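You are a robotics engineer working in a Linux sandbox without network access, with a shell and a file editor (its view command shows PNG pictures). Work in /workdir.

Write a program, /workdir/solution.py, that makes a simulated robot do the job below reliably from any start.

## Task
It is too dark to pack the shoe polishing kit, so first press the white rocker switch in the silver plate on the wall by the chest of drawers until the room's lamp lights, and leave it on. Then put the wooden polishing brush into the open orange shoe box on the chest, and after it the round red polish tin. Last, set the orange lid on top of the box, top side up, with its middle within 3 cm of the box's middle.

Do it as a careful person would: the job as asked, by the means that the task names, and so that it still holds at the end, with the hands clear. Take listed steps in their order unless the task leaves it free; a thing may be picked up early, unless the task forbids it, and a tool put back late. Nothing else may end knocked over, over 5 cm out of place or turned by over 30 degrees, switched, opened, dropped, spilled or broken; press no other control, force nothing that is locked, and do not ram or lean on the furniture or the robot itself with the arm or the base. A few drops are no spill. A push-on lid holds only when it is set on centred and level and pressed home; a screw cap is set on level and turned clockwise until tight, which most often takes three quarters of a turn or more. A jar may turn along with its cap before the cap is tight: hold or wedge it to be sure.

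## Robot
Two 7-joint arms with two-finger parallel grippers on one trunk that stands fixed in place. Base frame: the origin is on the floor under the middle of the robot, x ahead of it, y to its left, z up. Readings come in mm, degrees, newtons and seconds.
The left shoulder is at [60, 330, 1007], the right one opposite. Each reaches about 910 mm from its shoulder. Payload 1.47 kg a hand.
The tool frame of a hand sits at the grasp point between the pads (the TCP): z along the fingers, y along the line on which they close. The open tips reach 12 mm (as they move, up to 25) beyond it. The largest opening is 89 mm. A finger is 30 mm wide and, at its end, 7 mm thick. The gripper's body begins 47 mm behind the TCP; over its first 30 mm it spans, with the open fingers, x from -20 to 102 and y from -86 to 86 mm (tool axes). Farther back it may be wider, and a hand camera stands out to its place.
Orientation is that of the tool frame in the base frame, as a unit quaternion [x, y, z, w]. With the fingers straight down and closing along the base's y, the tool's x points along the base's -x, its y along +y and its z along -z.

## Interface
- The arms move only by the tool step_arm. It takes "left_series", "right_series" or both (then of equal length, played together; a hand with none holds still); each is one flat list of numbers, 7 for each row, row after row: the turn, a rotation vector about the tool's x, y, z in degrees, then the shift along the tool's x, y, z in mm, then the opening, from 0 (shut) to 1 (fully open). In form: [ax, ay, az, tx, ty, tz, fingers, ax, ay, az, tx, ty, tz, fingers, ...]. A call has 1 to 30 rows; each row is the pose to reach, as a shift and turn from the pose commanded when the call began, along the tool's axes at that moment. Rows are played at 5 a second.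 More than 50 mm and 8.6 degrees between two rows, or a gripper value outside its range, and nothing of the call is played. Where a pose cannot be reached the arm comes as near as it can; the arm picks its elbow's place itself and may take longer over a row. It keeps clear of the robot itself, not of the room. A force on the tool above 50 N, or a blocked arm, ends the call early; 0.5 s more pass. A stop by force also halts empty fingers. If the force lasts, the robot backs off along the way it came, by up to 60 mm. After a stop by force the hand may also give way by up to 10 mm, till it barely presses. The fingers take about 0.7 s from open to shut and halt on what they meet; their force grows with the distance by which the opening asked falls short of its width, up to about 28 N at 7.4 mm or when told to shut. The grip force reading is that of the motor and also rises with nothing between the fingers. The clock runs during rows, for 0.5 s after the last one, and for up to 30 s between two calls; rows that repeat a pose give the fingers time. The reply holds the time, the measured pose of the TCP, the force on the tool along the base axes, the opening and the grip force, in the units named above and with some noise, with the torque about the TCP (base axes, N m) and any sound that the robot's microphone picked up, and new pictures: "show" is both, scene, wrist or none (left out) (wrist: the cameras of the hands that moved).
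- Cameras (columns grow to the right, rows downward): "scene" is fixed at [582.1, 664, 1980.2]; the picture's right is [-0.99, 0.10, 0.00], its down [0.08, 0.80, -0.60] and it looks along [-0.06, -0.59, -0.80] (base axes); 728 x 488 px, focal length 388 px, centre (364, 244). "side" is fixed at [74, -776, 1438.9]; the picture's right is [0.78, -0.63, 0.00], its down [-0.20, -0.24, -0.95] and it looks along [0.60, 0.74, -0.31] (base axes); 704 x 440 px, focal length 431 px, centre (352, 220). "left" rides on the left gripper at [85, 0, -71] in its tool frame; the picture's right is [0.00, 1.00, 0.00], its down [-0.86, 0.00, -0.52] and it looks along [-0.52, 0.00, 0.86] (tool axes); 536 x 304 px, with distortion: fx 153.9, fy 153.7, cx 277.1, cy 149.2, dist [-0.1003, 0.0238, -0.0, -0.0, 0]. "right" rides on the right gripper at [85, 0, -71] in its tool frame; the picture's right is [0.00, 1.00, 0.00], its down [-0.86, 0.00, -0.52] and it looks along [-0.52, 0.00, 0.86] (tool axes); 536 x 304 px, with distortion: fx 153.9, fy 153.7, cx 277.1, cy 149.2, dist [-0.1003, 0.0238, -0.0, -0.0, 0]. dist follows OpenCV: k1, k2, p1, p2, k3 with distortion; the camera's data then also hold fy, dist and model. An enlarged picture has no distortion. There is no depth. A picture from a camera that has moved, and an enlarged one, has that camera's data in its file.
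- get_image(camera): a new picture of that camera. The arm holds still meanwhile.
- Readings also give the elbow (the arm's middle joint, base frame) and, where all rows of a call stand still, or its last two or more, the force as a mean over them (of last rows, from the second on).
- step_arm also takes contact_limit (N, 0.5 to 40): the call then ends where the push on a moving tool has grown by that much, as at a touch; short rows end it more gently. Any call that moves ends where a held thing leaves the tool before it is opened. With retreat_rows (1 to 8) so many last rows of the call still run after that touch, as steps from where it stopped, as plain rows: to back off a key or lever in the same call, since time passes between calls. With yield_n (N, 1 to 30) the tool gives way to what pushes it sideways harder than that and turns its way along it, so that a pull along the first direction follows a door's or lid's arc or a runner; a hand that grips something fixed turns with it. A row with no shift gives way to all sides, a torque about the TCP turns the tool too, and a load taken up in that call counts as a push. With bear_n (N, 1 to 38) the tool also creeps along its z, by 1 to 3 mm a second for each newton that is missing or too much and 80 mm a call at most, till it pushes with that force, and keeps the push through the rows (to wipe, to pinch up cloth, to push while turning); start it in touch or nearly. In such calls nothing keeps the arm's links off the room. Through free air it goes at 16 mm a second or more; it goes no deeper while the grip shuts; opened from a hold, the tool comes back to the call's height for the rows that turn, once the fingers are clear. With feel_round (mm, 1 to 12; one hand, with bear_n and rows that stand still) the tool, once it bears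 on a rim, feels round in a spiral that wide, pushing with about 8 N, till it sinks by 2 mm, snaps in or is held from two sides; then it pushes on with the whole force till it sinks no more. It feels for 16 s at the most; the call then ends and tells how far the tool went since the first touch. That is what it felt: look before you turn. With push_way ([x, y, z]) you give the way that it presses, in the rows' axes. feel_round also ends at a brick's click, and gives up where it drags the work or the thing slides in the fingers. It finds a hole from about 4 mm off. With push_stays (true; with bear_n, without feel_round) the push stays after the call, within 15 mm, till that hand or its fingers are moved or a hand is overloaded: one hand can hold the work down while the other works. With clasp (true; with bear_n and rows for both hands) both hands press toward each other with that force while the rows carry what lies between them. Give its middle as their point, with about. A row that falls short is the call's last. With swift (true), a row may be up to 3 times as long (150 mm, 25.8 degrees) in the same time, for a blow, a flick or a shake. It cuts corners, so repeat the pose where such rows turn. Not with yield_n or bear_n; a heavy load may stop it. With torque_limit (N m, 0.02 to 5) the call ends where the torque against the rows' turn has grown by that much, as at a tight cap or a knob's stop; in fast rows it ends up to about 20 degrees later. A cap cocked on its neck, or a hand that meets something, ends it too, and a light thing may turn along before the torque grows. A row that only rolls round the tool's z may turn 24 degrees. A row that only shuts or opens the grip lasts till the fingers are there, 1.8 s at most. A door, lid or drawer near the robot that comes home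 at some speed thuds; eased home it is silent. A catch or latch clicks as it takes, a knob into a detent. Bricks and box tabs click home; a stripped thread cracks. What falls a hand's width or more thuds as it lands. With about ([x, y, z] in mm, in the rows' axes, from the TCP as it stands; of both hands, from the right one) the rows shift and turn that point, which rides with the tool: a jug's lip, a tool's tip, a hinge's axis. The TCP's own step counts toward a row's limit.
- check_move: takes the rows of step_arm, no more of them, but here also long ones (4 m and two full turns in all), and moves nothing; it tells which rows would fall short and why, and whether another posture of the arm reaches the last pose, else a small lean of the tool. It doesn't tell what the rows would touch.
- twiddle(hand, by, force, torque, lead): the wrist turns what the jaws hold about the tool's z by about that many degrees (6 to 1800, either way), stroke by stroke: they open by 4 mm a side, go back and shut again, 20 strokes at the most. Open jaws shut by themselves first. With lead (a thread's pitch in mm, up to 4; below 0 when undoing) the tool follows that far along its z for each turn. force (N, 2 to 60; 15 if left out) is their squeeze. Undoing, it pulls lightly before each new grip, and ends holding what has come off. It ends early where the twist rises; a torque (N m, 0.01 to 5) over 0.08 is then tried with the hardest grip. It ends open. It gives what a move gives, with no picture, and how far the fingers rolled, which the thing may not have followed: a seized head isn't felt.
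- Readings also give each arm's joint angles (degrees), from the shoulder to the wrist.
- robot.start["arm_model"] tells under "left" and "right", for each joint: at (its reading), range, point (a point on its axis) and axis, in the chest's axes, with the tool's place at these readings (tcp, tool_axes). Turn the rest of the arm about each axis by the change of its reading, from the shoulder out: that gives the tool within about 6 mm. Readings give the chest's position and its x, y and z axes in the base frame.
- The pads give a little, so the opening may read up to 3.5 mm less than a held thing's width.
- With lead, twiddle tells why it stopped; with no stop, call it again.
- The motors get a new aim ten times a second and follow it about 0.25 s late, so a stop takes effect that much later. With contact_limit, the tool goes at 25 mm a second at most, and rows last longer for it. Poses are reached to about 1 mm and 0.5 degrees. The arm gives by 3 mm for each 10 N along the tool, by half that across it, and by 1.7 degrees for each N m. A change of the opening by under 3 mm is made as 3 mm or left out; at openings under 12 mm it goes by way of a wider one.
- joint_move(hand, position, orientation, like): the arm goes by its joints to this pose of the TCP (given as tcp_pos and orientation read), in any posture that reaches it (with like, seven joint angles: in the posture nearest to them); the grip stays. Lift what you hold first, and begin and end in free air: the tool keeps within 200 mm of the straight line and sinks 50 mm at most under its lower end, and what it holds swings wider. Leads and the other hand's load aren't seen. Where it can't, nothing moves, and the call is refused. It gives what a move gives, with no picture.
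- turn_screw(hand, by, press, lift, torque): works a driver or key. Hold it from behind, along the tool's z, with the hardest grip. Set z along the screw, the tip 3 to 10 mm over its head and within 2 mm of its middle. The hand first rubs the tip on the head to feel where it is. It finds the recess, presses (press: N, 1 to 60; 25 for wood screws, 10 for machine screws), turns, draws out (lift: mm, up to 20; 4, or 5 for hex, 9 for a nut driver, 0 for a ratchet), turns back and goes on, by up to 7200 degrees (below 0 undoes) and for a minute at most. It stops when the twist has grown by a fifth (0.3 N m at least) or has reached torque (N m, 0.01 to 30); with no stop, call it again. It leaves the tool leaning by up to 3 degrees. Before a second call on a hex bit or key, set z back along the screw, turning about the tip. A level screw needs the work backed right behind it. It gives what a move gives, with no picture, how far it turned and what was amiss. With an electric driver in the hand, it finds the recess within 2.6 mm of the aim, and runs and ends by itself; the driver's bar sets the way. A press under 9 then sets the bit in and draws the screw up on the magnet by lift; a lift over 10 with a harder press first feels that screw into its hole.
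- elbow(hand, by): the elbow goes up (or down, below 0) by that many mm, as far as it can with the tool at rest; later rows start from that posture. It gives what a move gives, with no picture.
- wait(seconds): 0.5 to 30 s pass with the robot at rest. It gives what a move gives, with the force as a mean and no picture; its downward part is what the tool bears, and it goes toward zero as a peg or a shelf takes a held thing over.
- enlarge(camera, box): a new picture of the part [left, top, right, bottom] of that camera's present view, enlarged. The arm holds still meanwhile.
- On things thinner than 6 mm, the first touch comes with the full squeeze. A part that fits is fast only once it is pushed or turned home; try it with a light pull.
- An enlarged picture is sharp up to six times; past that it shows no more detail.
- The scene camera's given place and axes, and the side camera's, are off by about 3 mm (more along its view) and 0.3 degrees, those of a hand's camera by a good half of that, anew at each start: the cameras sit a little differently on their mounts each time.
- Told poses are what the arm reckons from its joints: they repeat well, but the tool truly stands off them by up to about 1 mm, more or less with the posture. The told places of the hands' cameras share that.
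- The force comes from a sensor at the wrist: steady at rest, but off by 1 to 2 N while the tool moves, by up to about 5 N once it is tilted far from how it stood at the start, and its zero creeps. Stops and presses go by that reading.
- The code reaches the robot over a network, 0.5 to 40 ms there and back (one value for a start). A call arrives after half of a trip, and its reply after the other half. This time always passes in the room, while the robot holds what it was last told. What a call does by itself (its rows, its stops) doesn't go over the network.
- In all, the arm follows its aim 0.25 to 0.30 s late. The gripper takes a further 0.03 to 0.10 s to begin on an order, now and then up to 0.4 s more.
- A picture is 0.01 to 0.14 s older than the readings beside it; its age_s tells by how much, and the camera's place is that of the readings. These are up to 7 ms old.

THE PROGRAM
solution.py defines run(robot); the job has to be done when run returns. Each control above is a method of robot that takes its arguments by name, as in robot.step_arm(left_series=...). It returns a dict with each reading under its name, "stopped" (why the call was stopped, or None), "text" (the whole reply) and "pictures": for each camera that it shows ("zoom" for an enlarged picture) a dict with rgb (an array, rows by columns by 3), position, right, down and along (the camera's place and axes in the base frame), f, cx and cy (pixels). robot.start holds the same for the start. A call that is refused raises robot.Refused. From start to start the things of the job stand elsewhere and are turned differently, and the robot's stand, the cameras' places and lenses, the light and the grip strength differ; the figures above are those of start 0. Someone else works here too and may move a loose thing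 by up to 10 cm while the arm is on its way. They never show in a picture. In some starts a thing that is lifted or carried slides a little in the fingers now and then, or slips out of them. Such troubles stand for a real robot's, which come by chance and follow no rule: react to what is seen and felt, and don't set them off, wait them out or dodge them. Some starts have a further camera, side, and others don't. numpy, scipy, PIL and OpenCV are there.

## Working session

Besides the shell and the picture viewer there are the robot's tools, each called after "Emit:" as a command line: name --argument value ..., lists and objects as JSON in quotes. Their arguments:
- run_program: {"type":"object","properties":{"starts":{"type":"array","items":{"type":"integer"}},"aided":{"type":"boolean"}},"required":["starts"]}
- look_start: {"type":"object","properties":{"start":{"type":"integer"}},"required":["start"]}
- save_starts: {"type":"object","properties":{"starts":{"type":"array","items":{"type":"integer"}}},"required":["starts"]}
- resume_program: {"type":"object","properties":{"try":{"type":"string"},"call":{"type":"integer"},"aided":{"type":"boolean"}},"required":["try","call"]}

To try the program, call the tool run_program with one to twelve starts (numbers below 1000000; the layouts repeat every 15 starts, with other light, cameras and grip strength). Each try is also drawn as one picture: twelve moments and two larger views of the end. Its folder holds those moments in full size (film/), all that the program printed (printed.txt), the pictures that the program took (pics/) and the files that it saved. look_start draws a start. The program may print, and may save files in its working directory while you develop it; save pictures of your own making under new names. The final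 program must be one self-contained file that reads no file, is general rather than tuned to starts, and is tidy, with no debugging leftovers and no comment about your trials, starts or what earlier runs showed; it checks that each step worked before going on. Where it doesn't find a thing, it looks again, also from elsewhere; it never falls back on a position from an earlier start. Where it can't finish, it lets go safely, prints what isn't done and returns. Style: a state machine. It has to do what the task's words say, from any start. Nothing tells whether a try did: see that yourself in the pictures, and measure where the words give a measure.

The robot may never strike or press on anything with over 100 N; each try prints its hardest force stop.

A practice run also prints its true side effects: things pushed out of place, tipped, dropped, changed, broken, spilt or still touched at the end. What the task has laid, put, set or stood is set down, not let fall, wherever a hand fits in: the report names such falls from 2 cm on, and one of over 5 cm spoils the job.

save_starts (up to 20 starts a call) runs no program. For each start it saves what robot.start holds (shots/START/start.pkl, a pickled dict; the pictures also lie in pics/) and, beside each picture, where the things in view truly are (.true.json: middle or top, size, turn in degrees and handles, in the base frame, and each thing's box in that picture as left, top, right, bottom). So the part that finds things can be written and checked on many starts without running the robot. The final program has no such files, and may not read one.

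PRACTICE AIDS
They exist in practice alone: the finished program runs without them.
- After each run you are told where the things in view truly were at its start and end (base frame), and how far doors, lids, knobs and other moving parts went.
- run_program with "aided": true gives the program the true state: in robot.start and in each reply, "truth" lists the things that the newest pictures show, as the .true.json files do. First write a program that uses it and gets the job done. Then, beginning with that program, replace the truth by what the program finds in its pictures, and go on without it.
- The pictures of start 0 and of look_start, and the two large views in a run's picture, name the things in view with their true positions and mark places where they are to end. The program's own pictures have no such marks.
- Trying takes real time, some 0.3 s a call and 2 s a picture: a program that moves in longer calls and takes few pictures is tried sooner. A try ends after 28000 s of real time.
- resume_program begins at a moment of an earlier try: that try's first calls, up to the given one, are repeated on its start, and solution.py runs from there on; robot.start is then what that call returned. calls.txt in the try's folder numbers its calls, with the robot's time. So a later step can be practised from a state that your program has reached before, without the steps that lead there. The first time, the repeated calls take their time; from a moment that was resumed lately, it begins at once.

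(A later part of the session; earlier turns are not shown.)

```bash
cd /workdir && cat src/e_plan.py src/f_arms.py
```

```text
# ---------------------------------------------------------------- planning

def shoulder(hand):
    return np.array([60.0, 330.0 * SIDE[hand], 1007.0])


def arm_azimuth(hand, pose):
    return azimuth(pose.place([0, 0, -247]) - shoulder(hand))


def twist(hand, pose):
    """About how far the last joint is turned from its middle."""
    return wrap(attitude_angles(pose.axes)[0] - arm_azimuth(hand, pose))


def ease(hand, pose):
    """How well a pose suits an arm: 0 at best, and minus infinity out of its reach."""
    wrist = pose.place([0, 0, -247]) - shoulder(hand)
    across = np.linalg.norm(np.cross(wrist, pose.axes[:, 2]))
    stretch = np.hypot(wrist @ pose.axes[:, 2], across - 76)
    turn = abs(twist(hand, pose))
    if not 215 < stretch < 636 or turn > 155:
        return -np.inf
    return -0.1 * (max(0, stretch - 600) + max(0, 260 - stretch) + max(0, turn - 110)) - 0.01 * turn


def worth(free):
    """The merit of a clearance: the first millimetres count most."""
    return free * (2 - free / AMPLE_ROOM)


@dataclass(frozen=True)
class Plan:
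    """A pose for one hand with the opening that goes with it, and the pose from which it is approached."""
    hand: str
    pose: Pose
    approach: Pose
    width: float
    merit: float


def best_first(plans):
    return sorted((plan for plan in plans if np.isfinite(plan.merit)), key=lambda plan: -plan.merit)


def over_rim(room, pose, bottom):
    """The pose raised until what has its foot at `bottom` passes over the box."""
    return pose.shifted((room.things[BOX].top + 25 - bottom) * UP)


def grasps(room, kind, hand, pitch):
    """Ways to take the brush or the tin across its width, with the tool pitched about its closing line."""
    thing = room.things[kind]
    obstacles = room.obstacles(without=[kind], from_inside=room.in_box(thing))
    pad = np.array([0, 0, fingertip(thing.size[1]) - 8])
    if kind is TIN:
        gap, choices = 4, product(range(0, 360, 15), (0, 7, -7), [0], [FULL_OPENING])
    else:
        spins = (thing.pose.yaw, thing.pose.yaw + 180)
        gap, choices = 8, product(spins, range(-21, 22, 7), range(-30, 31, 15), (72, 62))
    plans = []
    for spin, roll, slide, opening in choices:
        axes = attitude(spin) @ turned([roll, 0, 0]) @ turned([0, pitch, 0])
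        height = thing.bottom + gap + np.abs(axes[2]) @ [16, thing.size[1] / 2 + 7, 8]
        pose = Pose(thing.pose.place([slide, 0, 0]) - axes @ pad, axes).at_height(height - axes[2] @ pad)
        approach = over_rim(room, pose, thing.bottom)
        comfort = min(ease(hand, pose), ease(hand, approach))
        if np.isfinite(comfort):
            free = clearance(pose.place(gripper_points(opening)), obstacles)
            if free >= LEAST_ROOM:
                style = 0.2 * (opening - thing.size[1]) - 0.08 * abs(pitch) - 0.4 * abs(roll) - 0.12 * abs(slide)
                plans.append(Plan(hand, pose, approach, opening, worth(free) + comfort + style))
    return best_first(plans)


def berths(room, kind, hand, hold):
    """Ways to stand a thing on the box's floor; `hold` is the tool's pose in the thing's frame."""
    box = room.things[BOX]
    obstacles = room.obstacles(without=[kind], from_inside=True)
    opening = min(kind.size[1] + 12, FULL_OPENING)
    thing = kind.block(0, 0, kind.size[2] / 2, 0)
    points = np.vstack([hold.place(gripper_points(opening)), thing.frame_points()])
    spots = level_grid((-108, -45), (111, 46), 0, 9).reshape(-1, 3)
    shifts = spots @ box.pose.axes.T
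    leaves_room = 0.05 * np.abs(spots[:, 0]) if kind is BRUSH else 0
    plans = []
    for yaw in range(0, 360, 10):
        middle = Pose.level(*box.at[:2], box.bottom + CARD + kind.size[2] / 2, box.pose.yaw + yaw)
        if abs(twist(hand, middle @ hold)) > 165:
            continue
        free = clearances(middle.place(points), shifts, obstacles)
        merits = np.where(free >= LEAST_ROOM, free + leaves_room, -np.inf)
        for spot in np.argsort(-merits)[:min(12, np.isfinite(merits).sum())]:
            pose = (middle @ hold).shifted(shifts[spot])
            approach = over_rim(room, pose, box.bottom)
            plans.append(Plan(hand, pose, approach, opening,
                              merits[spot] + min(ease(hand, pose), ease(hand, approach))))
    return best_first(plans)


def packing_plans(room, kind, hand):
    """Grasps, ranked together with the best place in the box that each allows."""
    plans = []
    for pitch in range(-40, 41, 10):
        for grasp in grasps(room, kind, hand, pitch)[:1]:
            for berth in berths(room, kind, hand, room.things[kind].pose.inverse() @ grasp.pose)[:1]:
                plans.append(replace(grasp, merit=grasp.merit + berth.merit))
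    return best_first(plans)


def back_off(pose, lid):
    """The pose drawn straight back until the fingers are off the lid."""
    tips = np.array([[16, 0, 25], [-16, 0, 25]])
    for distance in range(30, 200, 10):
        away = pose.shifted(-distance * pose.axes[:, 2])
        if lid.distance_from_above(away.place(tips)).min() > 15:
            break
    return away


def pinches(room):
    """Ways to take the lid by a corner that has free air under it, with one finger above and one below.

    At a corner the lower finger bears on two sides of the lid's skirt, which keeps the lid from swinging down.
    """
    lid = room.things[LID]
    obstacles = room.obstacles()
    points = gripper_points(PINCH_OPENING)
    plans = []
    for corner, slant, depth in product(lid.corners, range(-45, 46, 15), (14, 10, 6)):
        inward = lid.pose.yaw + azimuth(np.sign(-lid.pose.local(corner)))
        axes = attitude(inward + slant + 90, 0, -90)
        pose = Pose(corner + depth * heading(inward) - 10 * axes[:, 2], axes).at_height(lid.at[2] + 2)
        approach = back_off(pose, lid)
        comfort = min(ease("left", pose), ease("left", approach))
        if np.isfinite(comfort):
            free = min(clearance(pose.place(points), obstacles), clearance(approach.place(points), obstacles))
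            if free >= LEAST_ROOM + 2:
                merit = min(free, 11) + comfort + 0.5 * depth - 0.03 * abs(slant)
                plans.append(Plan("left", pose, approach, PINCH_OPENING, merit))
    return best_first(plans)


def askew_places(room):
    """Places for the lid askew on the box's rim, the best for two hands to take it over coming first."""
    box = room.things[BOX]
    places = []
    for skew, nearer in product(range(25, 156, 5), range(0, 61, 15)):
        lid = LID.block(box.at[0] - nearer, box.at[1], box.top + LID.size[2], box.pose.yaw + skew)
        if room.wall - lid.at[0] > LID_SWEEP:
            places.append((lid, clasp(box, lid)[1] - 0.1 * abs(wrap(skew, 180)) - 0.04 * nearer))
    return sorted((place for place in places if np.isfinite(place[1])), key=lambda place: -place[1])


def rests(room, hold, places):
    """Ways to lay the pinched lid at the places, with the hand coming from the left."""
    obstacles = room.obstacles(without=[LID])
    points = gripper_points(PINCH_OPENING)
    plans = []
    for (lid, merit), flip in product(places, (0, 180)):
        pose = lid.pose @ Pose.level(0, 0, 0, flip) @ hold
        if pose.axes[1, 2] < 0 and len(plans) < 8:
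            away = back_off(pose, lid)
            free = min(clearance(pose.place(points), obstacles), clearance(away.place(points), obstacles))
            if free >= LEAST_ROOM + 4:
                comfort = min(ease("left", pose), ease("left", away))
                plans.append(Plan("left", pose, pose.shifted(30 * UP), PINCH_OPENING, free + comfort + merit))
    return best_first(plans)


def lid_plans(room):
    """Pinches, ranked together with the best rest on the box that each allows."""
    places = askew_places(room)
    plans, tried = [], set()
    for pinch in pinches(room):
        hold = room.things[LID].pose.inverse() @ pinch.pose
        manner = round(hold.yaw)
        if manner not in tried:
            tried.add(manner)
            plans += [replace(pinch, merit=pinch.merit + rest.merit) for rest in rests(room, hold, places)[:1]]
    return best_first(plans)


def clasp(box, lid):
    """The poses of both hands against the lid's long sides, and how well they suit the turn onto the box."""
    skew = wrap(lid.pose.yaw - box.pose.yaw, 180)
    askew = Pose.level(*lid.at, wrap(box.pose.yaw, 180) + skew)
    square = Pose.level(*box.at[:2], lid.at[2], wrap(box.pose.yaw, 180))
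    options = []
    for spin in (90, -90):
        holds = {hand: Pose(SIDE[hand] * (LID.size[1] / 2 + 16) * LEFT, attitude(spin)) for hand in HANDS}
        comfort = min(ease(hand, (frame @ holds[hand]).shifted(rise * UP))
                      for hand in HANDS for frame, rise in ((askew, 25), (square, 25), (square, -31)))
        options.append(({hand: askew @ holds[hand] for hand in HANDS}, comfort))
    return max(options, key=lambda option: option[1])


def seating(box, start, sweep):
    """The lid's frames from `start` to square over the box, and from there down over its rim.

    The lid fits too closely to be set straight down. So one corner dips in `sweep` outside the box's corner, and
    is drawn back as far inside, which lines the box up with the lid. The sign of `sweep` picks the corner.
    """
    square = Pose.level(*box.at[:2], box.top + LID.size[2] / 2 + 10, wrap(box.pose.yaw, 180))
    raised, skew = start.at_height(square.at[2]), wrap(square.yaw - start.yaw)
    over = [start.shifted(share * (raised.at - start.at)) for share in (0.4, 0.8, 1)]
    over += [Pose(raised.at, turned(share * skew * UP) @ start.axes) for share in np.linspace(0.1, 1, 10)]
    over += [Pose(raised.at + share * (square.at - raised.at), square.axes) for share in np.linspace(1 / 8, 1, 8)]

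    side = np.sign(sweep)
    corner = Pose(np.array([side * box.size[0] / 2, side * box.size[1] / 2, -LID.size[2] / 2]))
    #        row  outward  roll  pitch  sink
    stages = [(0, 0.0, 0.0, 0.0, 0),
              (2, 1.0, 3.0, 2.0, 4),
              (5, 1.0, 3.0, 2.0, 16),
              (6, 1.0, 3.0, 2.0, 16),
              (12, -0.75, 3.0, 2.0, 16),
              (13, -0.75, 3.0, 2.0, 16),
              (18, -0.88, 3.0, 0.0, 17),
              (23, -1.0, 0.0, 0.0, 18),
              (25, -1.0, 0.0, 0.0, 24),
              (26, -1.0, 0.0, 0.0, 24)]
    rows, *courses = np.transpose(stages)
    down = []
    for row in range(1, int(rows[-1]) + 1):
        outward, roll, pitch, sink = (np.interp(row, rows, course) for course in courses)
        dip = Pose(np.array([outward * sweep, outward * sweep, -sink]), turned([-side * roll, side * pitch, 0]))
        down.append(square @ corner @ dip @ corner.inverse())
    return over + [square], down


# ---------------------------------------------------------------- the arms

def rows_to(start, poses, width):
    """The flat list of rows that takes a tool from `start` through the poses."""
    rows, last = [], np.zeros(3)
    for pose in poses:
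        step = start.inverse() @ pose
        turn = Rotation.from_matrix(step.axes).as_rotvec(degrees=True)
        if np.linalg.norm(turn - last) > 180:
            turn = turn - 360 * unit(turn)
        rows += [*turn, *step.at, min(width / FULL_OPENING, 1)]
        last = turn
    return [float(value) for value in rows]


@dataclass(frozen=True)
class Load:
    """A thing in the fingers, with its block in the tool frame."""
    kind: Kind
    block: Block


class Arms:
    """Moves the hands clear of the room, and takes pictures with them."""

    def __init__(self, robot, room):
        self.robot = robot
        self.room = room
        self.readings = robot.start
        self.order = {hand: FULL_OPENING for hand in HANDS}
        self.loads = {}
        self.neutral = {}

    def call(self, name, **arguments):
        reply = getattr(self.robot, name)(**arguments)
        if "left_tcp_pos" in reply:
            self.readings = reply
        return reply

    def pose(self, hand):
        return Pose(np.array(self.readings[hand + "_tcp_pos"], float),
                    Rotation.from_quat(self.readings[hand + "_orientation"]).as_matrix())

    def width(self, hand):
        return float(self.readings[hand + "_grip_width"])

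    def force(self, hand):
        return np.array(self.readings[hand + "_force"], float)

    def blocks(self, hand):
        return [block.moved(self.pose(hand)) for block in gripper_blocks(self.width(hand))]

    def hold(self, hand, kind):
        """Note that the hand holds the thing as both now stand."""
        self.loads[hand] = Load(kind, self.room.things[kind].moved(self.pose(hand).inverse()))

    def release(self, hand, width):
        load = self.loads.pop(hand)
        self.room.things[load.kind] = load.block.moved(self.pose(hand))
        self.grip(hand, width)

    def route(self, hand, goals, step=40.0, turn=7.5):
        """Poses at even steps from the present one through the goals, never winding the wrist past its ends."""
        here = self.pose(hand)
        angles = attitude_angles(here.axes)
        wound = arm_azimuth(hand, here) + SIDE[hand] * self.readings[hand + "_joint angles"][6]
        angles[0] = wound + wrap(angles[0] - wound)
        poses = []
        for goal in goals:
            change = attitude_angles(goal.axes) - angles
            change[0] = wrap(change[0])
            if abs(change[0]) > 25:
                change[0] = arm_azimuth(hand, goal) + twist(hand, goal) - angles[0]
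            count = int(max(np.linalg.norm(goal.at - here.at) / step,
                            (abs(change[0]) + np.linalg.norm(change[1:])) / turn)) + 1
            poses += [Pose(here.at + share * (goal.at - here.at), attitude(*(angles + share * change)))
                      for share in np.arange(1, count + 1) / count]
            here, angles = goal, angles + change
        return poses

    def reaches(self, hand, goals):
        poses = self.route(hand, goals, 100, 20)
        poses = poses[::-1][::len(poses) // 30 + 1][::-1]
        reply = self.call("check_move", **{hand + "_series": rows_to(self.pose(hand), poses, self.order[hand])})
        return "fall short" not in reply["text"]

    def play(self, paths, **options):
        """Run the hands through their poses; tell what stopped them, if anything did."""
        series = {hand + "_series": rows_to(self.pose(hand), poses, self.order[hand])
                  for hand, poses in paths.items()}
        stopped = self.call("step_arm", **series, **options)["stopped"]
        for hand, load in list(self.loads.items()):
            self.room.things[load.kind] = load.block.moved(self.pose(hand))
            if self.width(hand) < 0.5 * min(load.kind.size[1:]):
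                del self.loads[hand]
                raise Setback(f"the {load.kind.name} slipped out of the fingers")
        return stopped

    def follow(self, hand, poses, **options):
        return any(self.play({hand: poses[first:first + 30]}, **options) for first in range(0, len(poses), 30))

    def move(self, hand, goal, step=40.0, turn=7.5):
        """Go straight to a pose through free air."""
        for _ in range(2):
            if self.follow(hand, self.route(hand, [goal], step, turn)):
                raise Setback(f"the {hand} hand was stopped on its way")
            if self.pose(hand).is_near(goal, 3, 2):
                return
        raise Setback(f"the {hand} hand did not get to its place")

    def feel(self, hand, goal, limit, step=5.0):
        """Go slowly toward a pose until something is touched, and tell whether that happened."""
        return self.follow(hand, self.route(hand, [goal], step), contact_limit=limit)

    def settle(self, hand, goal, limit, step=5.0):
        """Feel on until the hand gets no farther, since a jolt can pass for a touch. Tell if it was held up."""
        for attempt in range(4):
            before = self.pose(hand)
            if not self.feel(hand, goal, limit, step):
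                return False
            if attempt and self.pose(hand).is_near(before, 2.5, 5):
                break
        return True

    def grip(self, hand, width):
        if width != self.order[hand]:
            self.order[hand] = width
            self.play({hand: [self.pose(hand)] * 2})

    def withdraw(self, hand):
        """Draw a hand gently out from among the things, to a height where it is free."""
        pose, level = self.pose(hand), self.room.table + 190
        if pose.at[2] < level:
            if pose.axes[2, 2] > -0.3 and hand not in self.loads:
                self.feel(hand, pose.shifted(-55 * pose.axes[:, 2]), 10)
            self.feel(hand, self.pose(hand).at_height(level), 10)
        elif self.room.wall - pose.at[0] < 130:
            self.feel(hand, pose.shifted(-100 * AHEAD), 10)

    def way(self, hand, goal):
        """The stops on the shortest of a few ways that is clear of the room and of the other hand, or None."""
        start = self.pose(hand)
        if start.is_near(goal, 3, 2):
            return []
        points = gripper_points(round(self.width(hand)))
        if hand in self.loads:
            points = np.vstack([points, self.loads[hand].block.frame_points()])
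        obstacles = self.room.obstacles(without=[self.loads[hand].kind] if hand in self.loads else [])
        other_hand = self.blocks(OTHER[hand])

        def free(pose):
            placed = pose.place(points)
            apart = min(block.distance(placed).min() for block in other_hand)
            return min(clearance(placed, obstacles), apart - 20)

        needed = min(10.0, free(start) - 1, free(goal) - 1)
        level = max(start.at[2], goal.at[2])
        ways = [[goal]]
        for rise, back in ((0, 0), (60, 0), (0, 70), (60, 70), (120, 140)):
            x = min(start.at[0], goal.at[0]) - back if back else np.inf
            over = [pose.at_height(level + rise) for pose in (start, goal)]
            drawn = [pose.shifted(min(0, x - pose.at[0]) * AHEAD) for pose in over]
            stops = [start, over[0], *drawn, over[1], goal]
            ways.append([pose for before, pose in zip(stops, stops[1:]) if not pose.is_near(before, 1, 1)])
        for way in ways:
            if all(free(pose) >= needed for pose in self.route(hand, way, 20, 6)) and self.reaches(hand, way):
                return way
        return None

    def travel(self, hand, goal):
        stops = self.way(hand, goal)
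        if stops is None:
            raise NoWay(f"the {hand} hand has no clear way")
        for stop in stops:
            self.move(hand, stop, *((30, 6) if hand in self.loads else (45, 8)))

    def stand(self, hand, goal):
        """Go to a pose high in free air, and have the elbow up there, since it drifts aside in straight moves."""
        if not self.pose(hand).is_near(goal, 15, 2):
            try:
                self.travel(hand, goal)
            except NoWay:
                self.feel(hand, self.pose(hand).at_height(goal.at[2]), 10)
        like = [-SIDE[hand] * arm_azimuth(hand, goal), -25, 0, 110, 0, 75, SIDE[hand] * twist(hand, goal)]
        drift = np.abs(np.subtract(self.readings[hand + "_joint angles"], like))[[0, 2]].max()
        if drift > 22 or not self.pose(hand).is_near(goal, 15, 2):
            self.call("joint_move", hand=hand, position=goal.at.tolist(), like=like,
                      orientation=Rotation.from_matrix(goal.axes).as_quat().tolist())

    def clasped(self):
        """The frame of the lid between the two hands."""
        left, right = self.pose("left"), self.pose("right")
        across = left.at - right.at
        facing = sum(pose.axes[:, 0] * np.sign(pose.axes[:, 0] @ across) for pose in (left, right))
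        return Pose.level(*(left.at + right.at) / 2, azimuth(facing) - 90)

    def carry(self, frames, **options):
        """Take the lid through the frames with both hands pressing on it, and tell whether it got to the last."""
        start = self.clasped()
        steps = [Pose(frame.at - start.at, frame.axes @ start.axes.T) for frame in frames]
        paths = {hand: [Pose(self.pose(hand).at + step.at, step.axes @ self.pose(hand).axes) for step in steps]
                 for hand in HANDS}
        self.play(paths, clasp=True, bear_n=6, about=self.pose("right").local(start.at).tolist(), **options)
        return self.clasped().is_near(frames[-1], 8, 4)

    def picture(self, hand):
        own = self.blocks(hand)
        blinds = own[:1] + own[6:] + self.blocks(OTHER[hand])
        picture = Picture(self.call("get_image", camera=hand)["pictures"][hand], blinds, self.neutral.get(hand))
        self.neutral[hand] = picture.neutral
        return picture

    def close_up(self, hand, picture, points):
        """An enlargement of the part of the hand's picture that shows the points, where that gains anything."""
        pixels = np.clip(picture.pixels(points)[0], 0, picture.extent)
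        low, high = np.maximum(pixels.min(0) - 8, 0), np.minimum(pixels.max(0) + 8, picture.extent)
        if ((high - low) / picture.extent).max() > 0.8:
            return picture
        reply = self.call("enlarge", camera=hand, box=[int(value) for value in (*low, *high)])
        return Picture(reply["pictures"]["zoom"], picture.blinds, picture.neutral)


# ---------------------------------------------------------------- looking

def camera_at(eye):
    """The tool's pose that has its camera at `eye`, looking straight down."""
    axes = attitude(0, 31.1)
    return Pose(np.array(eye, float) - axes @ CAMERA_MOUNT.at, axes)


@dataclass(frozen=True)
class Place:
    """Where a thing may be: its looks there, the area for its middle, the height of its top, what may hide it."""
    looks: Kind
    area: Block
    top: float
    blinds: tuple = ()


class Lookout:
    """Finds the things with the hands' cameras and notes them in the room."""

    BESIDE_BOX, OVER_BOX, OVER_LID = -170, 0, 290

    def __init__(self, arms):
        self.arms = arms
        self.room = arms.room

    def post(self, aside, shift=(0, 0)):
        """Take a camera to its post, so far to the left of the box, and tell which hand has it."""
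        room = self.room
        hand = "left" if aside > 0 else "right"
        y = aside + (room.things[BOX].at[1] if BOX in room.things else 50)
        self.arms.stand(hand, camera_at([room.wall - 320 + shift[0], y + shift[1], room.table + 440]))
        self.arms.grip(hand, FULL_OPENING)
        return hand

    def places(self, kind):
        room = self.room
        rim = room.table + BOX.size[2]
        along_wall = Block.between((room.wall - 430, room.wall - 80), (-500, 700), (0, 1))
        box, lid = ([room.things[other]] if other in room.things else [] for other in (BOX, LID))
        if kind is BOX:
            return [Place(BOX, along_wall, rim)]
        if kind is LID:
            return [Place(LID, along_wall, room.table + LID.size[2], box)] + [
                Place(LID, along_wall, rim + rise) for rise in np.linspace(SEATED_RISE, LID.size[2], 3)]
        if kind is CHEST:
            return [Place(CHEST, along_wall, room.table, box + lid)]
        on_chest, in_box = ((BRUSH, BRUSH_TUMBLED), (BRUSH_ON_CARD, BRISTLES)) if kind is BRUSH else [(TIN, TIN_TUMBLED)] * 2
        inside, height = box[0].widened(-20), kind.size[2]
        return ([Place(looks, room.things[CHEST], room.table + height, box + lid) for looks in on_chest]
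                + [Place(looks, inside, room.table + CARD + height, box_walls(box[0], CARD)) for looks in in_box]
                + [Place(kind, lid[0], lid[0].top + height, box)])

    def sight(self, hand, kind, places):
        """The thing as seen from where the hand stands, or None."""
        picture = self.arms.picture(hand)
        picture.blinds += [self.room.things[load.kind] for load in self.arms.loads.values() if load.kind is not kind]
        for tumbled in (False, True):
            matches = [(*search(picture, place.looks, place.top, place.area, place.blinds), place)
                       for place in places if place.looks.tumbled == tumbled]
            for block, score, place in sorted(matches, key=lambda match: -match[1])[:2]:
                if score > max(0.3, place.looks.least_quality):
                    outline = block.widened(12).corners if kind is CHEST else block.widened(12).frame_points()
                    close_up = self.arms.close_up(hand, picture, outline)
                    block, agreement = refine([close_up], place.looks, block, place.blinds, kind in (BOX, LID))
                    top = min((other.top for other in places), key=lambda height: abs(height - block.top))
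                    if score * agreement > place.looks.least_quality and abs(top - block.top) < 20:
                        return kind.block(*block.at[:2], top, block.pose.yaw)
        return None

    def find(self, kind, first_post):
        """Look for a thing from one post after another."""
        posts = sorted((self.BESIDE_BOX, self.OVER_BOX, self.OVER_LID), key=lambda aside: abs(aside - first_post))
        for shift, aside in product(((0, 0), (-70, 60), (60, -60)), posts):
            block = self.sight(self.post(aside, shift), kind, self.places(kind))
            if block is not None:
                self.room.things[kind] = block
                return block
        raise Setback(f"the {kind.name} is not to be seen")

    def look_again(self, hand, kind, tolerance):
        """Tell whether a thing is still in its place, or None if it isn't seen. Two looks that agree are averaged."""
        before = self.room.things[kind]
        nearby = Block(Pose(before.at), np.full(3, 260.0))
        places = [replace(place, area=nearby) for place in self.places(kind) if abs(place.top - before.top) < 0.01]
        now = self.sight(hand, kind, places or [Place(kind, nearby, before.top)])
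        if now is None:
            return None
        shift, turn = now.at - before.at, 0 if kind is TIN else wrap(now.pose.yaw - before.pose.yaw, 180)
        in_place = np.linalg.norm(shift) + abs(np.radians(turn)) * now.size[0] / 2 < tolerance
        share = 0.5 if in_place else 1.0
        self.room.things[kind] = kind.block(*(before.at + share * shift)[:2], now.top, before.pose.yaw + share * turn)
        return in_place

    def has_moved(self, hand, kind, tolerance):
        """Look at a thing just before working on it, and tell whether it has left its place."""
        in_place = self.look_again(hand, kind, tolerance)
        if in_place is None:
            raise Setback(f"the {kind.name} is no longer to be seen where it was")
        return not in_place

    def covered_box_has_moved(self):
        """Look under the lid at the foot of the box's sides, and tell whether the box has left its place."""
        room, arms = self.room, self.arms
        box = room.things[BOX]
        arms.stand("right", camera_at([max(box.at[0] - 260, 230), box.at[1] - 260, room.table + 330]))
        picture = arms.close_up("right", arms.picture("right"), box.widened(60).frame_points())

        def fit(shift):
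            return refine([picture], BOX_FROM_OUTSIDE, box.shifted(shift), [room.things[LID].widened(3)],
                          spans=(30, 16, 8, 5))

        now, agreement = fit(np.zeros(3))
        if agreement < 0.7:
            shifts = level_grid((-100, -100), (101, 101), 0, 40).reshape(-1, 3)
            now, agreement = max(map(fit, shifts), key=lambda fitted: fitted[1])
        if agreement < 0.7 or now.pose.is_near(box.pose, 12, 4):
            return False
        room.things[BOX] = now
        return True
```

```bash
cd /workdir && sed -n 1,420p src/g_job.py
```

```text
# ---------------------------------------------------------------- the job

class Job:
    """The state machine. A state is a method that does one step, checks it and returns the next state."""

    MOST_SETBACKS = 7
    MOST_VISITS = 16
    SEATING_SWEEPS = (8, -13, 13)

    def __init__(self, robot):
        self.room = Room()
        self.arms = Arms(robot, self.room)
        self.lookout = Lookout(self.arms)
        self.goals = [("switch on the lamp", self.find_switch),
                      ("put the brush into the box", self.find_item),
                      ("put the tin into the box", self.find_item),
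                      ("set the lid on the box", self.find_lid)]
        self.items = [BRUSH, TIN]
        self.visits = Counter()
        self.rocker = None
        self.plan = None

    def run(self):
        state = self.goals[0][1]
        while state is not None:
            self.visits[state] += 1
            if self.visits[state] > self.MOST_VISITS or self.visits[self.recover] > self.MOST_SETBACKS:
                self.let_go()
                break
            try:
                state = state()
            except (Setback, self.arms.robot.Refused) as trouble:
                print(f"Trying to {self.goals[0][0]}: {trouble}.")
                state = self.recover
        print("Not done: " + "; ".join(name for name, _ in self.goals) if self.goals else "The kit is packed.")

    def next_goal(self):
        self.goals.pop(0)
        self.visits.clear()
        return self.goals[0][1] if self.goals else None

    def recover(self):
        for hand in HANDS:
            self.arms.withdraw(hand)
        return self.goals[0][1]

    def let_go(self):
        """Set down what is held, and draw the hands back from whatever they touch."""
        arms = self.arms
        for hand in HANDS:
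            try:
                if hand in arms.loads:
                    drop = self.room.things[arms.loads[hand].kind].bottom - self.room.table + 8
                    arms.settle(hand, arms.pose(hand).shifted(-drop * UP), 3)
                    arms.release(hand, min(arms.width(hand) + 24, FULL_OPENING))
                arms.withdraw(hand)
            except (Setback, arms.robot.Refused) as trouble:
                print(f"Letting go: {trouble}.")

    def choose(self, plans):
        """The best of the plans that the arm can carry out, or None. After repeated setbacks others come first."""
        spurned = self.visits[self.recover] // 2
        plans = plans[spurned:30] + plans[:spurned]
        return next((plan for plan in plans if self.arms.reaches(plan.hand, [plan.approach, plan.pose])), None)

    # ------------------------------------------------------------ the lamp

    def find_switch(self):
        arms = self.arms
        arms.travel("left", Pose(np.array([330.0, 420.0, 1280.0]), attitude(0)))
        arms.grip("right", FULL_OPENING)
        for y, z in ((-330, 1300), (-150, 1300), (-500, 1300), (-250, 1200), (-330, 1400)):
            arms.travel("right", Pose(np.array([420.0, y, z]), attitude(0, 80)))
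            picture = arms.picture("right")
            guess, _ = find_rocker([picture], [(x, (y - 400, 1020), (y + 400, 1550)) for x in range(620, 921, 50)])
            corners = 100 * np.array(list(product([0], (-1, 1), (-1, 1))))
            far = arms.close_up("right", picture, guess + corners)
            guess, score = find_rocker([far], windows_along(far.eye, guess, range(-140, 141, 7)))
            if score > LEAST_ROCKER_SCORE:
                self.room.wall = guess[0]
                arms.travel("right", Pose(guess - 170 * AHEAD, attitude(0, 65)))
                near = arms.close_up("right", arms.picture("right"), guess + corners)
                self.rocker, score = find_rocker([far, near], windows_along(far.eye, guess, range(-30, 31, 2)))
                if score > LEAST_ROCKER_SCORE:
                    return self.press_switch
        raise Setback("the switch is not to be seen")

    def press_switch(self):
        """Press one half of the rocker, then harder, then the other half, until the room gets brighter."""
        arms = self.arms
        viewpoint = arms.pose("right")
        dark = np.median(arms.picture("right").rgb)
        for height, force in ((-20, 6), (-20, 12), (14, 8)):
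            touch = Pose(self.rocker + [-29, 0, height], attitude(0, 65))
            arms.grip("right", 0)
            arms.move("right", touch.shifted(-19 * AHEAD))
            touched = arms.feel("right", touch.shifted(22 * AHEAD), force, step=1.1)
            wall = arms.pose("right").at[0] + 42 if touched else self.rocker[0] + 13
            arms.move("right", viewpoint)
            arms.grip("right", FULL_OPENING)
            if np.median(arms.picture("right").rgb) > 1.4 * dark:
                self.room.wall = wall
                arms.neutral.clear()
                return self.next_goal
        raise Setback("the lamp did not light")

    # ------------------------------------------------------------ the brush and the tin

    def find_item(self):
        lookout, room, kind = self.lookout, self.room, self.items[0]
        if self.arms.loads:
            return self.stow_item
        lookout.post(lookout.OVER_LID)
        lookout.find(BOX, lookout.OVER_BOX)
        lookout.find(LID, lookout.OVER_LID)
        if CHEST not in room.things:
            lookout.find(CHEST, lookout.OVER_BOX)
        stowed = kind in room.things and room.in_box(room.things[kind])
        if room.in_box(lookout.find(kind, lookout.OVER_BOX if stowed else lookout.BESIDE_BOX)):
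            self.items.pop(0)
            return self.next_goal
        for other in self.items[1:]:
            room.things.pop(other, None)
            block = lookout.sight("right", other, lookout.places(other))
            if block is not None:
                room.things[other] = block
        return self.reach_item

    def reach_item(self):
        arms, lookout, kind = self.arms, self.lookout, self.items[0]
        for hand in HANDS:
            self.plan = self.choose(packing_plans(self.room, kind, hand))
            if self.plan is not None:
                lookout.post(lookout.OVER_LID if hand == "right" else lookout.BESIDE_BOX)
                arms.travel(hand, self.plan.approach)
                arms.grip(hand, self.plan.width)
                return self.take_item
        raise Setback(f"there is no clear way to take the {kind.name}")

    def take_item(self):
        """Go down on the thing, looking again on the way, and lift it above the box's rim."""
        arms, lookout, things = self.arms, self.lookout, self.room.things
        kind, hand = self.items[0], self.plan.hand
        hold = things[kind].pose.inverse() @ self.plan.pose
        if lookout.has_moved(OTHER[hand], BOX, 12):
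            return self.reach_item
        for height in (45, 0):
            if lookout.has_moved(hand, kind, 7):
                arms.withdraw(hand)
                return self.reach_item
            goal = (things[kind].pose @ hold).shifted(height * UP)
            if arms.settle(hand, goal, 4) and arms.pose(hand).at[2] > goal.at[2] + 4:
                raise Setback(f"the fingers touched something on their way to the {kind.name}")
        arms.grip(hand, 0)
        if not 0.65 < arms.width(hand) / kind.size[1] < 1.15:
            arms.grip(hand, self.plan.width)
            raise Setback(f"the fingers missed the {kind.name}")
        arms.hold(hand, kind)
        arms.move(hand, arms.pose(hand).at_height(self.plan.approach.at[2]), 25)
        return self.stow_item

    def stow_item(self):
        arms, lookout, kind, hand = self.arms, self.lookout, self.items[0], self.plan.hand
        if lookout.look_again(hand, kind, 4) is not None:
            arms.hold(hand, kind)
        berth = self.choose(berths(self.room, kind, hand, arms.loads[hand].block.pose.inverse()))
        if berth is None:
            raise Setback(f"there is no clear way to put the {kind.name} down")
        arms.travel(hand, berth.approach)
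        if lookout.has_moved(OTHER[hand], BOX, 10):
            return self.stow_item
        touched = arms.settle(hand, berth.pose.shifted(-14 * UP), 3)
        if touched and arms.pose(hand).at[2] > berth.pose.at[2] + 30:
            raise Setback(f"the {kind.name} met something on its way into the box")
        arms.release(hand, berth.width)
        arms.move(hand, berth.approach, 25)
        return self.find_item

    # ------------------------------------------------------------ the lid

    def find_lid(self):
        """Look where the lid is, and go on with the step that it needs there."""
        lookout, room = self.lookout, self.room
        if self.arms.loads:
            return self.carry_lid
        lookout.post(lookout.OVER_LID)
        lookout.post(lookout.OVER_BOX)
        rim = room.things[BOX].top
        lid = lookout.find(LID, lookout.OVER_BOX if room.things[LID].top > rim else lookout.OVER_LID)
        if lid.top < rim:
            lookout.find(BOX, lookout.OVER_BOX)
            lookout.look_again(lookout.post(lookout.OVER_LID), BOX, 12)
            return self.make_room if room.wall_gap(room.things[BOX]) < 20 else self.reach_lid
        if lid.top < rim + SEATED_RISE + 1:
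            return self.next_goal
        lookout.look_again(lookout.post(lookout.OVER_LID), LID, 12)
        lookout.covered_box_has_moved()
        lookout.post(lookout.OVER_BOX)
        centred = np.linalg.norm((room.things[LID].at - room.things[BOX].at)[:2]) < 20
        return self.next_goal if centred and self.visits[self.seat_lid] >= len(self.SEATING_SWEEPS) else self.clasp_lid

    def make_room(self):
        """Draw the box off the wall, far enough for the lid's skirt to pass between them."""
        arms, box = self.arms, self.room.things[BOX]
        pull = 26 - self.room.wall_gap(box)
        frame = Pose.level(*box.at[:2], box.top, wrap(box.pose.yaw, 180))
        inside = frame @ Pose(np.array([CARD + 16 + 10 - box.size[0] / 2, 0, -8]), attitude(0))
        arms.travel("right", inside.shifted(50 * UP))
        if arms.settle("right", inside, 3):
            raise Setback("the fingers touched the box's rim")
        arms.move("right", inside.shifted(-(10 + pull) * frame.axes[:, 0]), 4)
        arms.move("right", arms.pose("right").shifted(6 * frame.axes[:, 0]))
        arms.move("right", arms.pose("right").shifted(60 * UP))
        return self.find_lid

    def reach_lid(self):
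        arms, lookout = self.arms, self.lookout
        self.plan = self.choose(lid_plans(self.room))
        if self.plan is None:
            return self.drag_lid
        lookout.post(lookout.OVER_BOX)
        arms.grip("left", self.plan.width)
        arms.travel("left", self.plan.approach.shifted(90 * UP))
        return self.pinch_lid

    def drag_lid(self):
        """Slide the lid along under the fingertips until one end stands out over the chest, clear of the bench."""
        arms, room = self.arms, self.room
        lid = room.things[LID]
        shift = np.array([min(0, room.wall_gap(lid) - 90), room.chest_end + 48 - lid.corners[:, 1].max(), 0])
        if lid.top > room.things[BOX].top or np.linalg.norm(shift) < 8:
            raise Setback("there is no clear way to take the lid")
        touch = Pose(lid.at, attitude(0, 20)).at_height(lid.top + 16)
        arms.travel("left", touch.shifted(25 * UP))
        if not arms.settle("left", touch.shifted(-12 * UP), 3):
            raise Setback("the fingers did not come to the lid")
        arms.follow("left", arms.route("left", [arms.pose("left").shifted(shift)], 5), bear_n=6)
        arms.withdraw("left")
        return self.find_lid

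    def pinch_lid(self):
        """Take the lid by a free corner and lift it above the box's rim."""
        arms, lookout, plan = self.arms, self.lookout, self.plan
        for goal in (plan.approach, plan.pose):
            if lookout.has_moved("right", LID, 12):
                arms.withdraw("left")
                return self.find_lid
            if arms.settle("left", goal, 4) and not arms.pose("left").is_near(goal, 4, 3):
                raise Setback("the hand touched something on its way round the lid")
        arms.grip("left", 0)
        if abs(arms.width("left") - LID.size[2]) > 6:
            arms.grip("left", plan.width)
            raise Setback("the fingers missed the lid")
        arms.hold("left", LID)
        arms.move("left", arms.pose("left").at_height(self.room.things[BOX].top + 50), 25)
        lookout.look_again("right", BOX, 10)
        return self.carry_lid

    def carry_lid(self):
        """Bring the lid askew over the box. One that no longer hangs level is laid down to be taken anew."""
        arms, lookout, room = self.arms, self.lookout, self.room
        if lookout.look_again(lookout.post(lookout.OVER_BOX), LID, 14) is None:
            return self.lay_lid
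        arms.hold("left", LID)
        rest = self.choose(rests(room, arms.loads["left"].block.pose.inverse(), askew_places(room)))
        if rest is None:
            raise Setback("there is no clear way to lay the lid on the box")
        arms.travel("left", rest.approach)
        if lookout.look_again("right", LID, 14) is False or lookout.covered_box_has_moved():
            return self.carry_lid
        return self.lay_lid

    def lay_lid(self):
        """Lay the lid on what is under it. One hand cannot seat it on the box, as its lower finger is in the way."""
        arms, room = self.arms, self.room
        box, lid = room.things[BOX], room.things[LID]
        ground = box.top if box.distance_from_above(lid.at) < 0 else room.table
        down = arms.pose("left").shifted((ground - lid.bottom) * UP)
        arms.settle("left", down.shifted(6 * UP), 10, step=4)
        if not arms.settle("left", down.shifted(-14 * UP), 2.5, step=3):
            raise Setback("the lid did not come to lie on anything")
        arms.release("left", PINCH_OPENING)
        arms.move("left", back_off(arms.pose("left"), room.things[LID]), 20)
        return self.find_lid

    def clasp_lid(self):
        """Bring the flats of the fingers of both hands against the lid's long sides."""
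        arms = self.arms
        holds, comfort = clasp(self.room.things[BOX], self.room.things[LID])
        if not np.isfinite(comfort):
            return self.reach_lid
        across = unit(holds["left"].at - holds["right"].at)

        def beside(hand, gap, rise=0):
            return holds[hand].shifted(SIDE[hand] * gap * across + rise * UP)

        for hand in HANDS:
            arms.travel(hand, beside(hand, 28, 25))
        for hand in HANDS:
            if arms.settle(hand, beside(hand, 12), 3) and not arms.pose(hand).is_near(beside(hand, 12), 3, 3):
                raise Setback("the fingers touched something beside the lid")
        arms.play({hand: [beside(hand, gap) for gap in (8, 5, 2, 2)] for hand in HANDS})
        return self.seat_lid

    def seat_lid(self):
        """Turn the lid square to the box, hook one corner over the rim, draw it tight, level it and let it down."""
        arms = self.arms
        sweep = self.SEATING_SWEEPS[(self.visits[self.seat_lid] - 1) % len(self.SEATING_SWEEPS)]
        try:
            arms.carry([arms.clasped()] * 5)
            if abs(np.linalg.norm(arms.pose("left").at - arms.pose("right").at) - LID.size[1] - 30) > 8:
                raise Setback("the hands did not get hold of the lid")
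            for frames in seating(self.room.things[BOX], arms.clasped(), sweep):
                if not arms.carry(frames):
                    raise Setback("the lid was held up on its way")
        finally:
            frame = arms.clasped()
            sinks = np.arange(2, frame.at[2] - self.room.things[BOX].top + 22, 2)
            arms.carry([frame.shifted(-sink * UP) for sink in sinks], contact_limit=4)
            arms.play({hand: [arms.pose(hand).shifted(SIDE[hand] * gap * frame.axes[:, 1] + rise * UP)
                              for gap, rise in ((6, 0), (14, 0), (24, 20), (34, 45))] for hand in HANDS})
        self.room.things[LID] = LID.block(*frame.at[:2], self.room.things[BOX].top + SEATED_RISE, frame.yaw)
        return self.find_lid


def run(robot):
    Job(robot).run()
```

```bash
cd /workdir && cat src/z_dev.py; cat dev/vv.py; cat dev/c3.py; cat ed.py; cat lg.sh; cat pic.py; ls; ls dev; ls tries 2>/dev/null | tail -30
```

```text
# ================================================================ development only
import builtins as _b, time as _time
_log = open("log.txt", "w")
_n = [0]
_show = _b.print


def _say(*a, **k):
    _show(*a, file=_log, flush=True, **k)


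def print(*a, **k):
    _say(*a, **k)
    if a and not str(a[0]).startswith(("  ", "[")):
        _show(*a, **k)


def _r(v, d=1):
    return np.round(np.asarray(v, float), d).tolist()


_call = Arms.call


def _logged_call(self, name, **arguments):
    reply = _call(self, name, **arguments)
    _n[0] += 1
    if name == "get_image":
        _say("   median", np.median(reply["pictures"][arguments["camera"]]["rgb"]), "truth:", *[
            f"{t['name'].split()[-1]} {t.get('centre')} {t.get('yaw')}{' TILT ' + str(t['tilt']) if t.get('tilt', 0) > 2 else ''};" for t in reply.get("truth", []) if "switch" not in t["name"] and "drawer" not in t["name"]], end=" ")
    if name in ("step_arm", "joint_move", "elbow", "wait"):
        hands = [h for h in HANDS if h + "_series" in arguments] or [arguments.get("hand", "right")]
        opts = {k: v for k, v in arguments.items() if k in ("contact_limit", "bear_n")}
        _say(f"#{_n[0]} t={reply['time_s']:.0f} {name}", opts or "", *[
            f"| {h[0]} n={len(arguments.get(h + '_series', [])) // 7} {_r(self.pose(h).at)} {_r(attitude_angles(self.pose(h).axes), 0)} w={self.width(h)} F={_r(self.force(h))} q={_r(self.readings[h + '_joint angles'], 0)}"
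            for h in hands], (reply["stopped"] or "")[:75], reply.get("heard", "") or "")
    elif name == "check_move":
        if "fall short" in reply["text"]:
            _say(f"#{_n[0]} check", reply["text"][:260].replace("\n", " "))
    else:
        _say(f"#{_n[0]} {name}", arguments)
    return reply


Arms.call = _logged_call


def _resumed(robot, wall, goal):
    job = Job(robot)
    job.room.wall = wall
    job.goals = job.goals[goal:]
    job.items = job.items[max(goal - 1, 0):]
    for h in HANDS:
        job.arms.order[h] = job.arms.width(h)
    if goal == 3:
        for k, post in ((BOX, 0), (LID, 290), (CHEST, 0)):
            job.lookout.find(k, post)
    return job


def _truth(robot, name):
    return [t for t in robot.get_image(camera="scene")["truth"] if name in t["name"]][-1]


def _describe(v):
    if isinstance(v, Block):
        return f"<{_r(v.at)} yaw {v.pose.yaw:.1f}>"
    if isinstance(v, Kind):
        return v.name
    if isinstance(v, Plan):
        return f"<plan {v.hand} {_r(v.pose.at)} {_r(attitude_angles(v.pose.axes), 0)} w={v.width} m={v.merit:.1f}>"
    if isinstance(v, (tuple, list)):
        return "(" + ", ".join(_describe(x) for x in v[:4]) + ")"
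    if isinstance(v, (float, np.floating)):
        return f"{v:.3f}"
    if isinstance(v, np.ndarray):
        return str(_r(v))
    if isinstance(v, (str, bool, int, np.bool_)) or v is None:
        return str(v)
    return getattr(v, "__name__", type(v).__name__)


def _trace(owner, name):
    plain = owner[name] if isinstance(owner, dict) else getattr(owner, name)

    def traced(*a, **k):
        t = _time.process_time()
        result = plain(*a, **k)
        _say("  >", name, *[_describe(x) for x in a if isinstance(x, (str, Kind))], "->", _describe(result), f"[{_time.process_time() - t:.1f}s]")
        return result
    traced.__name__ = name
    if isinstance(owner, dict):
        owner[name] = traced
    else:
        setattr(owner, name, traced)


for _name in ("search", "refine", "find_rocker"):
    _trace(globals(), _name)
for _name, _f in list(vars(Job).items()):
    if callable(_f) and not _name.startswith("_") and _name not in ("run",):
        _trace(Job, _name)
for _name in ("find", "look_again", "covered_box_has_moved"):
    _trace(Lookout, _name)
import sys,re; sys.path.insert(0,'/workdir/dev'); sys.path.insert(0,'/workdir')
from lib import *
from util import load
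from pic import files,path
np.set_printoptions(suppress=True,precision=2,linewidth=200)
def data(run,n): return load(path(run,n)[:-4])
def truths(run):
    out={}
    for l in open(f'/workdir/runs/{run}/log.txt'):
        m=re.search(r'#(\d+) get_image .*\'(left|right)\'',l)
        if m: out[int(m[1])]=(m[2],{k:(np.array(eval(c)),float(y),int(t or 0)) for k,c,y,t in re.findall(r'(\w+) (\[[^\]]*\]) (-?[\d.]+)(?: TILT (\d+))?;',l)})
    return out
def lit(run):
    """number of the first call after the lamp is on"""
    on=False
    for l in open(f'/workdir/runs/{run}/log.txt'):
        if 'press_switch -> next' in l: on=True
        m=re.search(r'#(\d+) get_image .*right',l)
        if on and m: return int(m[1])
def draw(pic,kind,block,blinds=(),span=8):
    im=np.clip((pic.rgb-6)*1.6,0,255).astype(np.uint8)[...,::-1].copy()
    for p in pic.pixels(block.outline(6)[0])[0]: cv2.circle(im,tuple(int(round(v)) for v in p),0,(255,255,0),-1)
    pts=edge_points(pic,kind,block,span,list(blinds))[0]
    if len(pts):
        for p in pic.pixels(pts)[0]: cv2.circle(im,tuple(int(round(v)) for v in p),1,(255,0,255),-1)
    return im
from vv import *
def test(run,ns,kinds,tops,name):
    T=truths(run); neutral=Picture(data(run,lit(run))).neutral
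    for n in ns:
        hand,t=T[n]; c,yaw,tilt=t[name]; p=Picture(data(run,n),neutral=neutral)
        try: z=Picture(data(run,n+1),neutral=neutral)
        except Exception: z=p
        for k,top in zip(kinds,tops):
            b,s=search(p,k,top,Block(Pose(c),np.full(3,260.)),[])
            r,a=refine([z],k,b,[])
            print(n,k.colour.__name__,'tilt',tilt,'score %.2f agree %.2f'%(s,a),'err',(r.at-c)[:2],'%.1f'%wrap(r.pose.yaw-yaw,180))
if __name__=='__main__': test('025_start9',(63,68,78),(BRUSH,BRUSH_TUMBLED,BRISTLES),(897,897,897),'brush')
F='/workdir/src/f_arms.py'; G='/workdir/src/g_job.py'; E='/workdir/src/e_plan.py'; A='/workdir/src/a_head.py'; B='/workdir/src/b_geo.py'; C='/workdir/src/c_things.py'; D='/workdir/src/d_vision.py'; Z='/workdir/src/z_dev.py'
def sub(path, old, new):
    s=open(path).read()
    assert s.count(old)==1,(path,old,s.count(old))
    open(path,'w').write(s.replace(old,new))
def between(path,a,b,new):
    s=open(path).read()
    i=s.index(a); j=s.index(b,i) if b else len(s)
    open(path,'w').write(s[:i]+new+s[j:])
#!/bin/sh
# lg.sh run pattern-from [lines]: compact log
grep -vE "> search|enlarge" runs/$1/log.txt | sed -E 's/ F=\[[^]]*\]//g; s/step_arm//; s/\.0([],; ])/\1/g; s/median [0-9.]+ truth://; s/get_image \{.camera.: (.*)\}/\1/; s/stopped in row ([0-9]+).*/STOP row \1/; s/.contact_limit.: /lim /; s/ \[[0-9.]+s\]//' | awk -v pat="$2" -v n="${3:-60}" '$0~pat&&!f{f=1} f&&c<n{print; c++}' | cut -c1-${4:-210}
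import sys,glob,os,re
def files(run):
    calls=[int(n) for n in re.findall(r'#(\d+) (?:get_image|enlarge)',open(f'/workdir/runs/{run}/log.txt').read())]
    fs=sorted((f for f in glob.glob(f'/workdir/runs/{run}/pics/*.png') if 'scene' not in f and 'side' not in f),key=lambda f:int(os.path.basename(f).split('_')[0]))
    return calls,fs[len(fs)-len(calls):]
def path(run,n):
    calls,fs=files(run)
    return fs[calls.index(n)]
if __name__=='__main__':
    run=sys.argv[1]
    print(' '.join(path(run,int(n)) for n in sys.argv[2:]))
__pycache__
build.sh
dev
ed.py
lg.sh
m.png
m2.png
mm.py
mont.py
ov.py
pic.py
pics
runs
shots
solution.py
src
src_v1
start0
util.py
v_box.png
v_box_z.png
v_brush_z.png
v_lid_z.png
v_over.png
v_sw1.png
v_sw1_z.png
v_sw2_z.png
v_tin_z.png
base.py
c2.py
c3.py
col.py
dat.py
e1.py
e2.py
e3.py
e4.py
e5.py
e6.py
e7.py
kin.py
lib.py
slides.py
t1.py
tp.py
ts.py
tv.py
vv.py
x_droop.py
x_joint.py
x_lid.py
x_look.py
x_probe.py
x_res.py
```

```bash
cd /workdir && ls runs | tail -30; ./lg.sh 026_start9 '#1 ' 120 230
```

```text
016_start2
016_start3
016_start4
016_start5
017_start2
018_start2
019_start1
020_start1
021_start0
021_start1
021_start10
021_start2
021_start3
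021_start9
022_start0
023_start9
024_start0
025_start0
025_start11
025_start12
025_start13
025_start14
025_start15
025_start4
025_start5
025_start6
025_start7
025_start8
025_start9
026_start9
```

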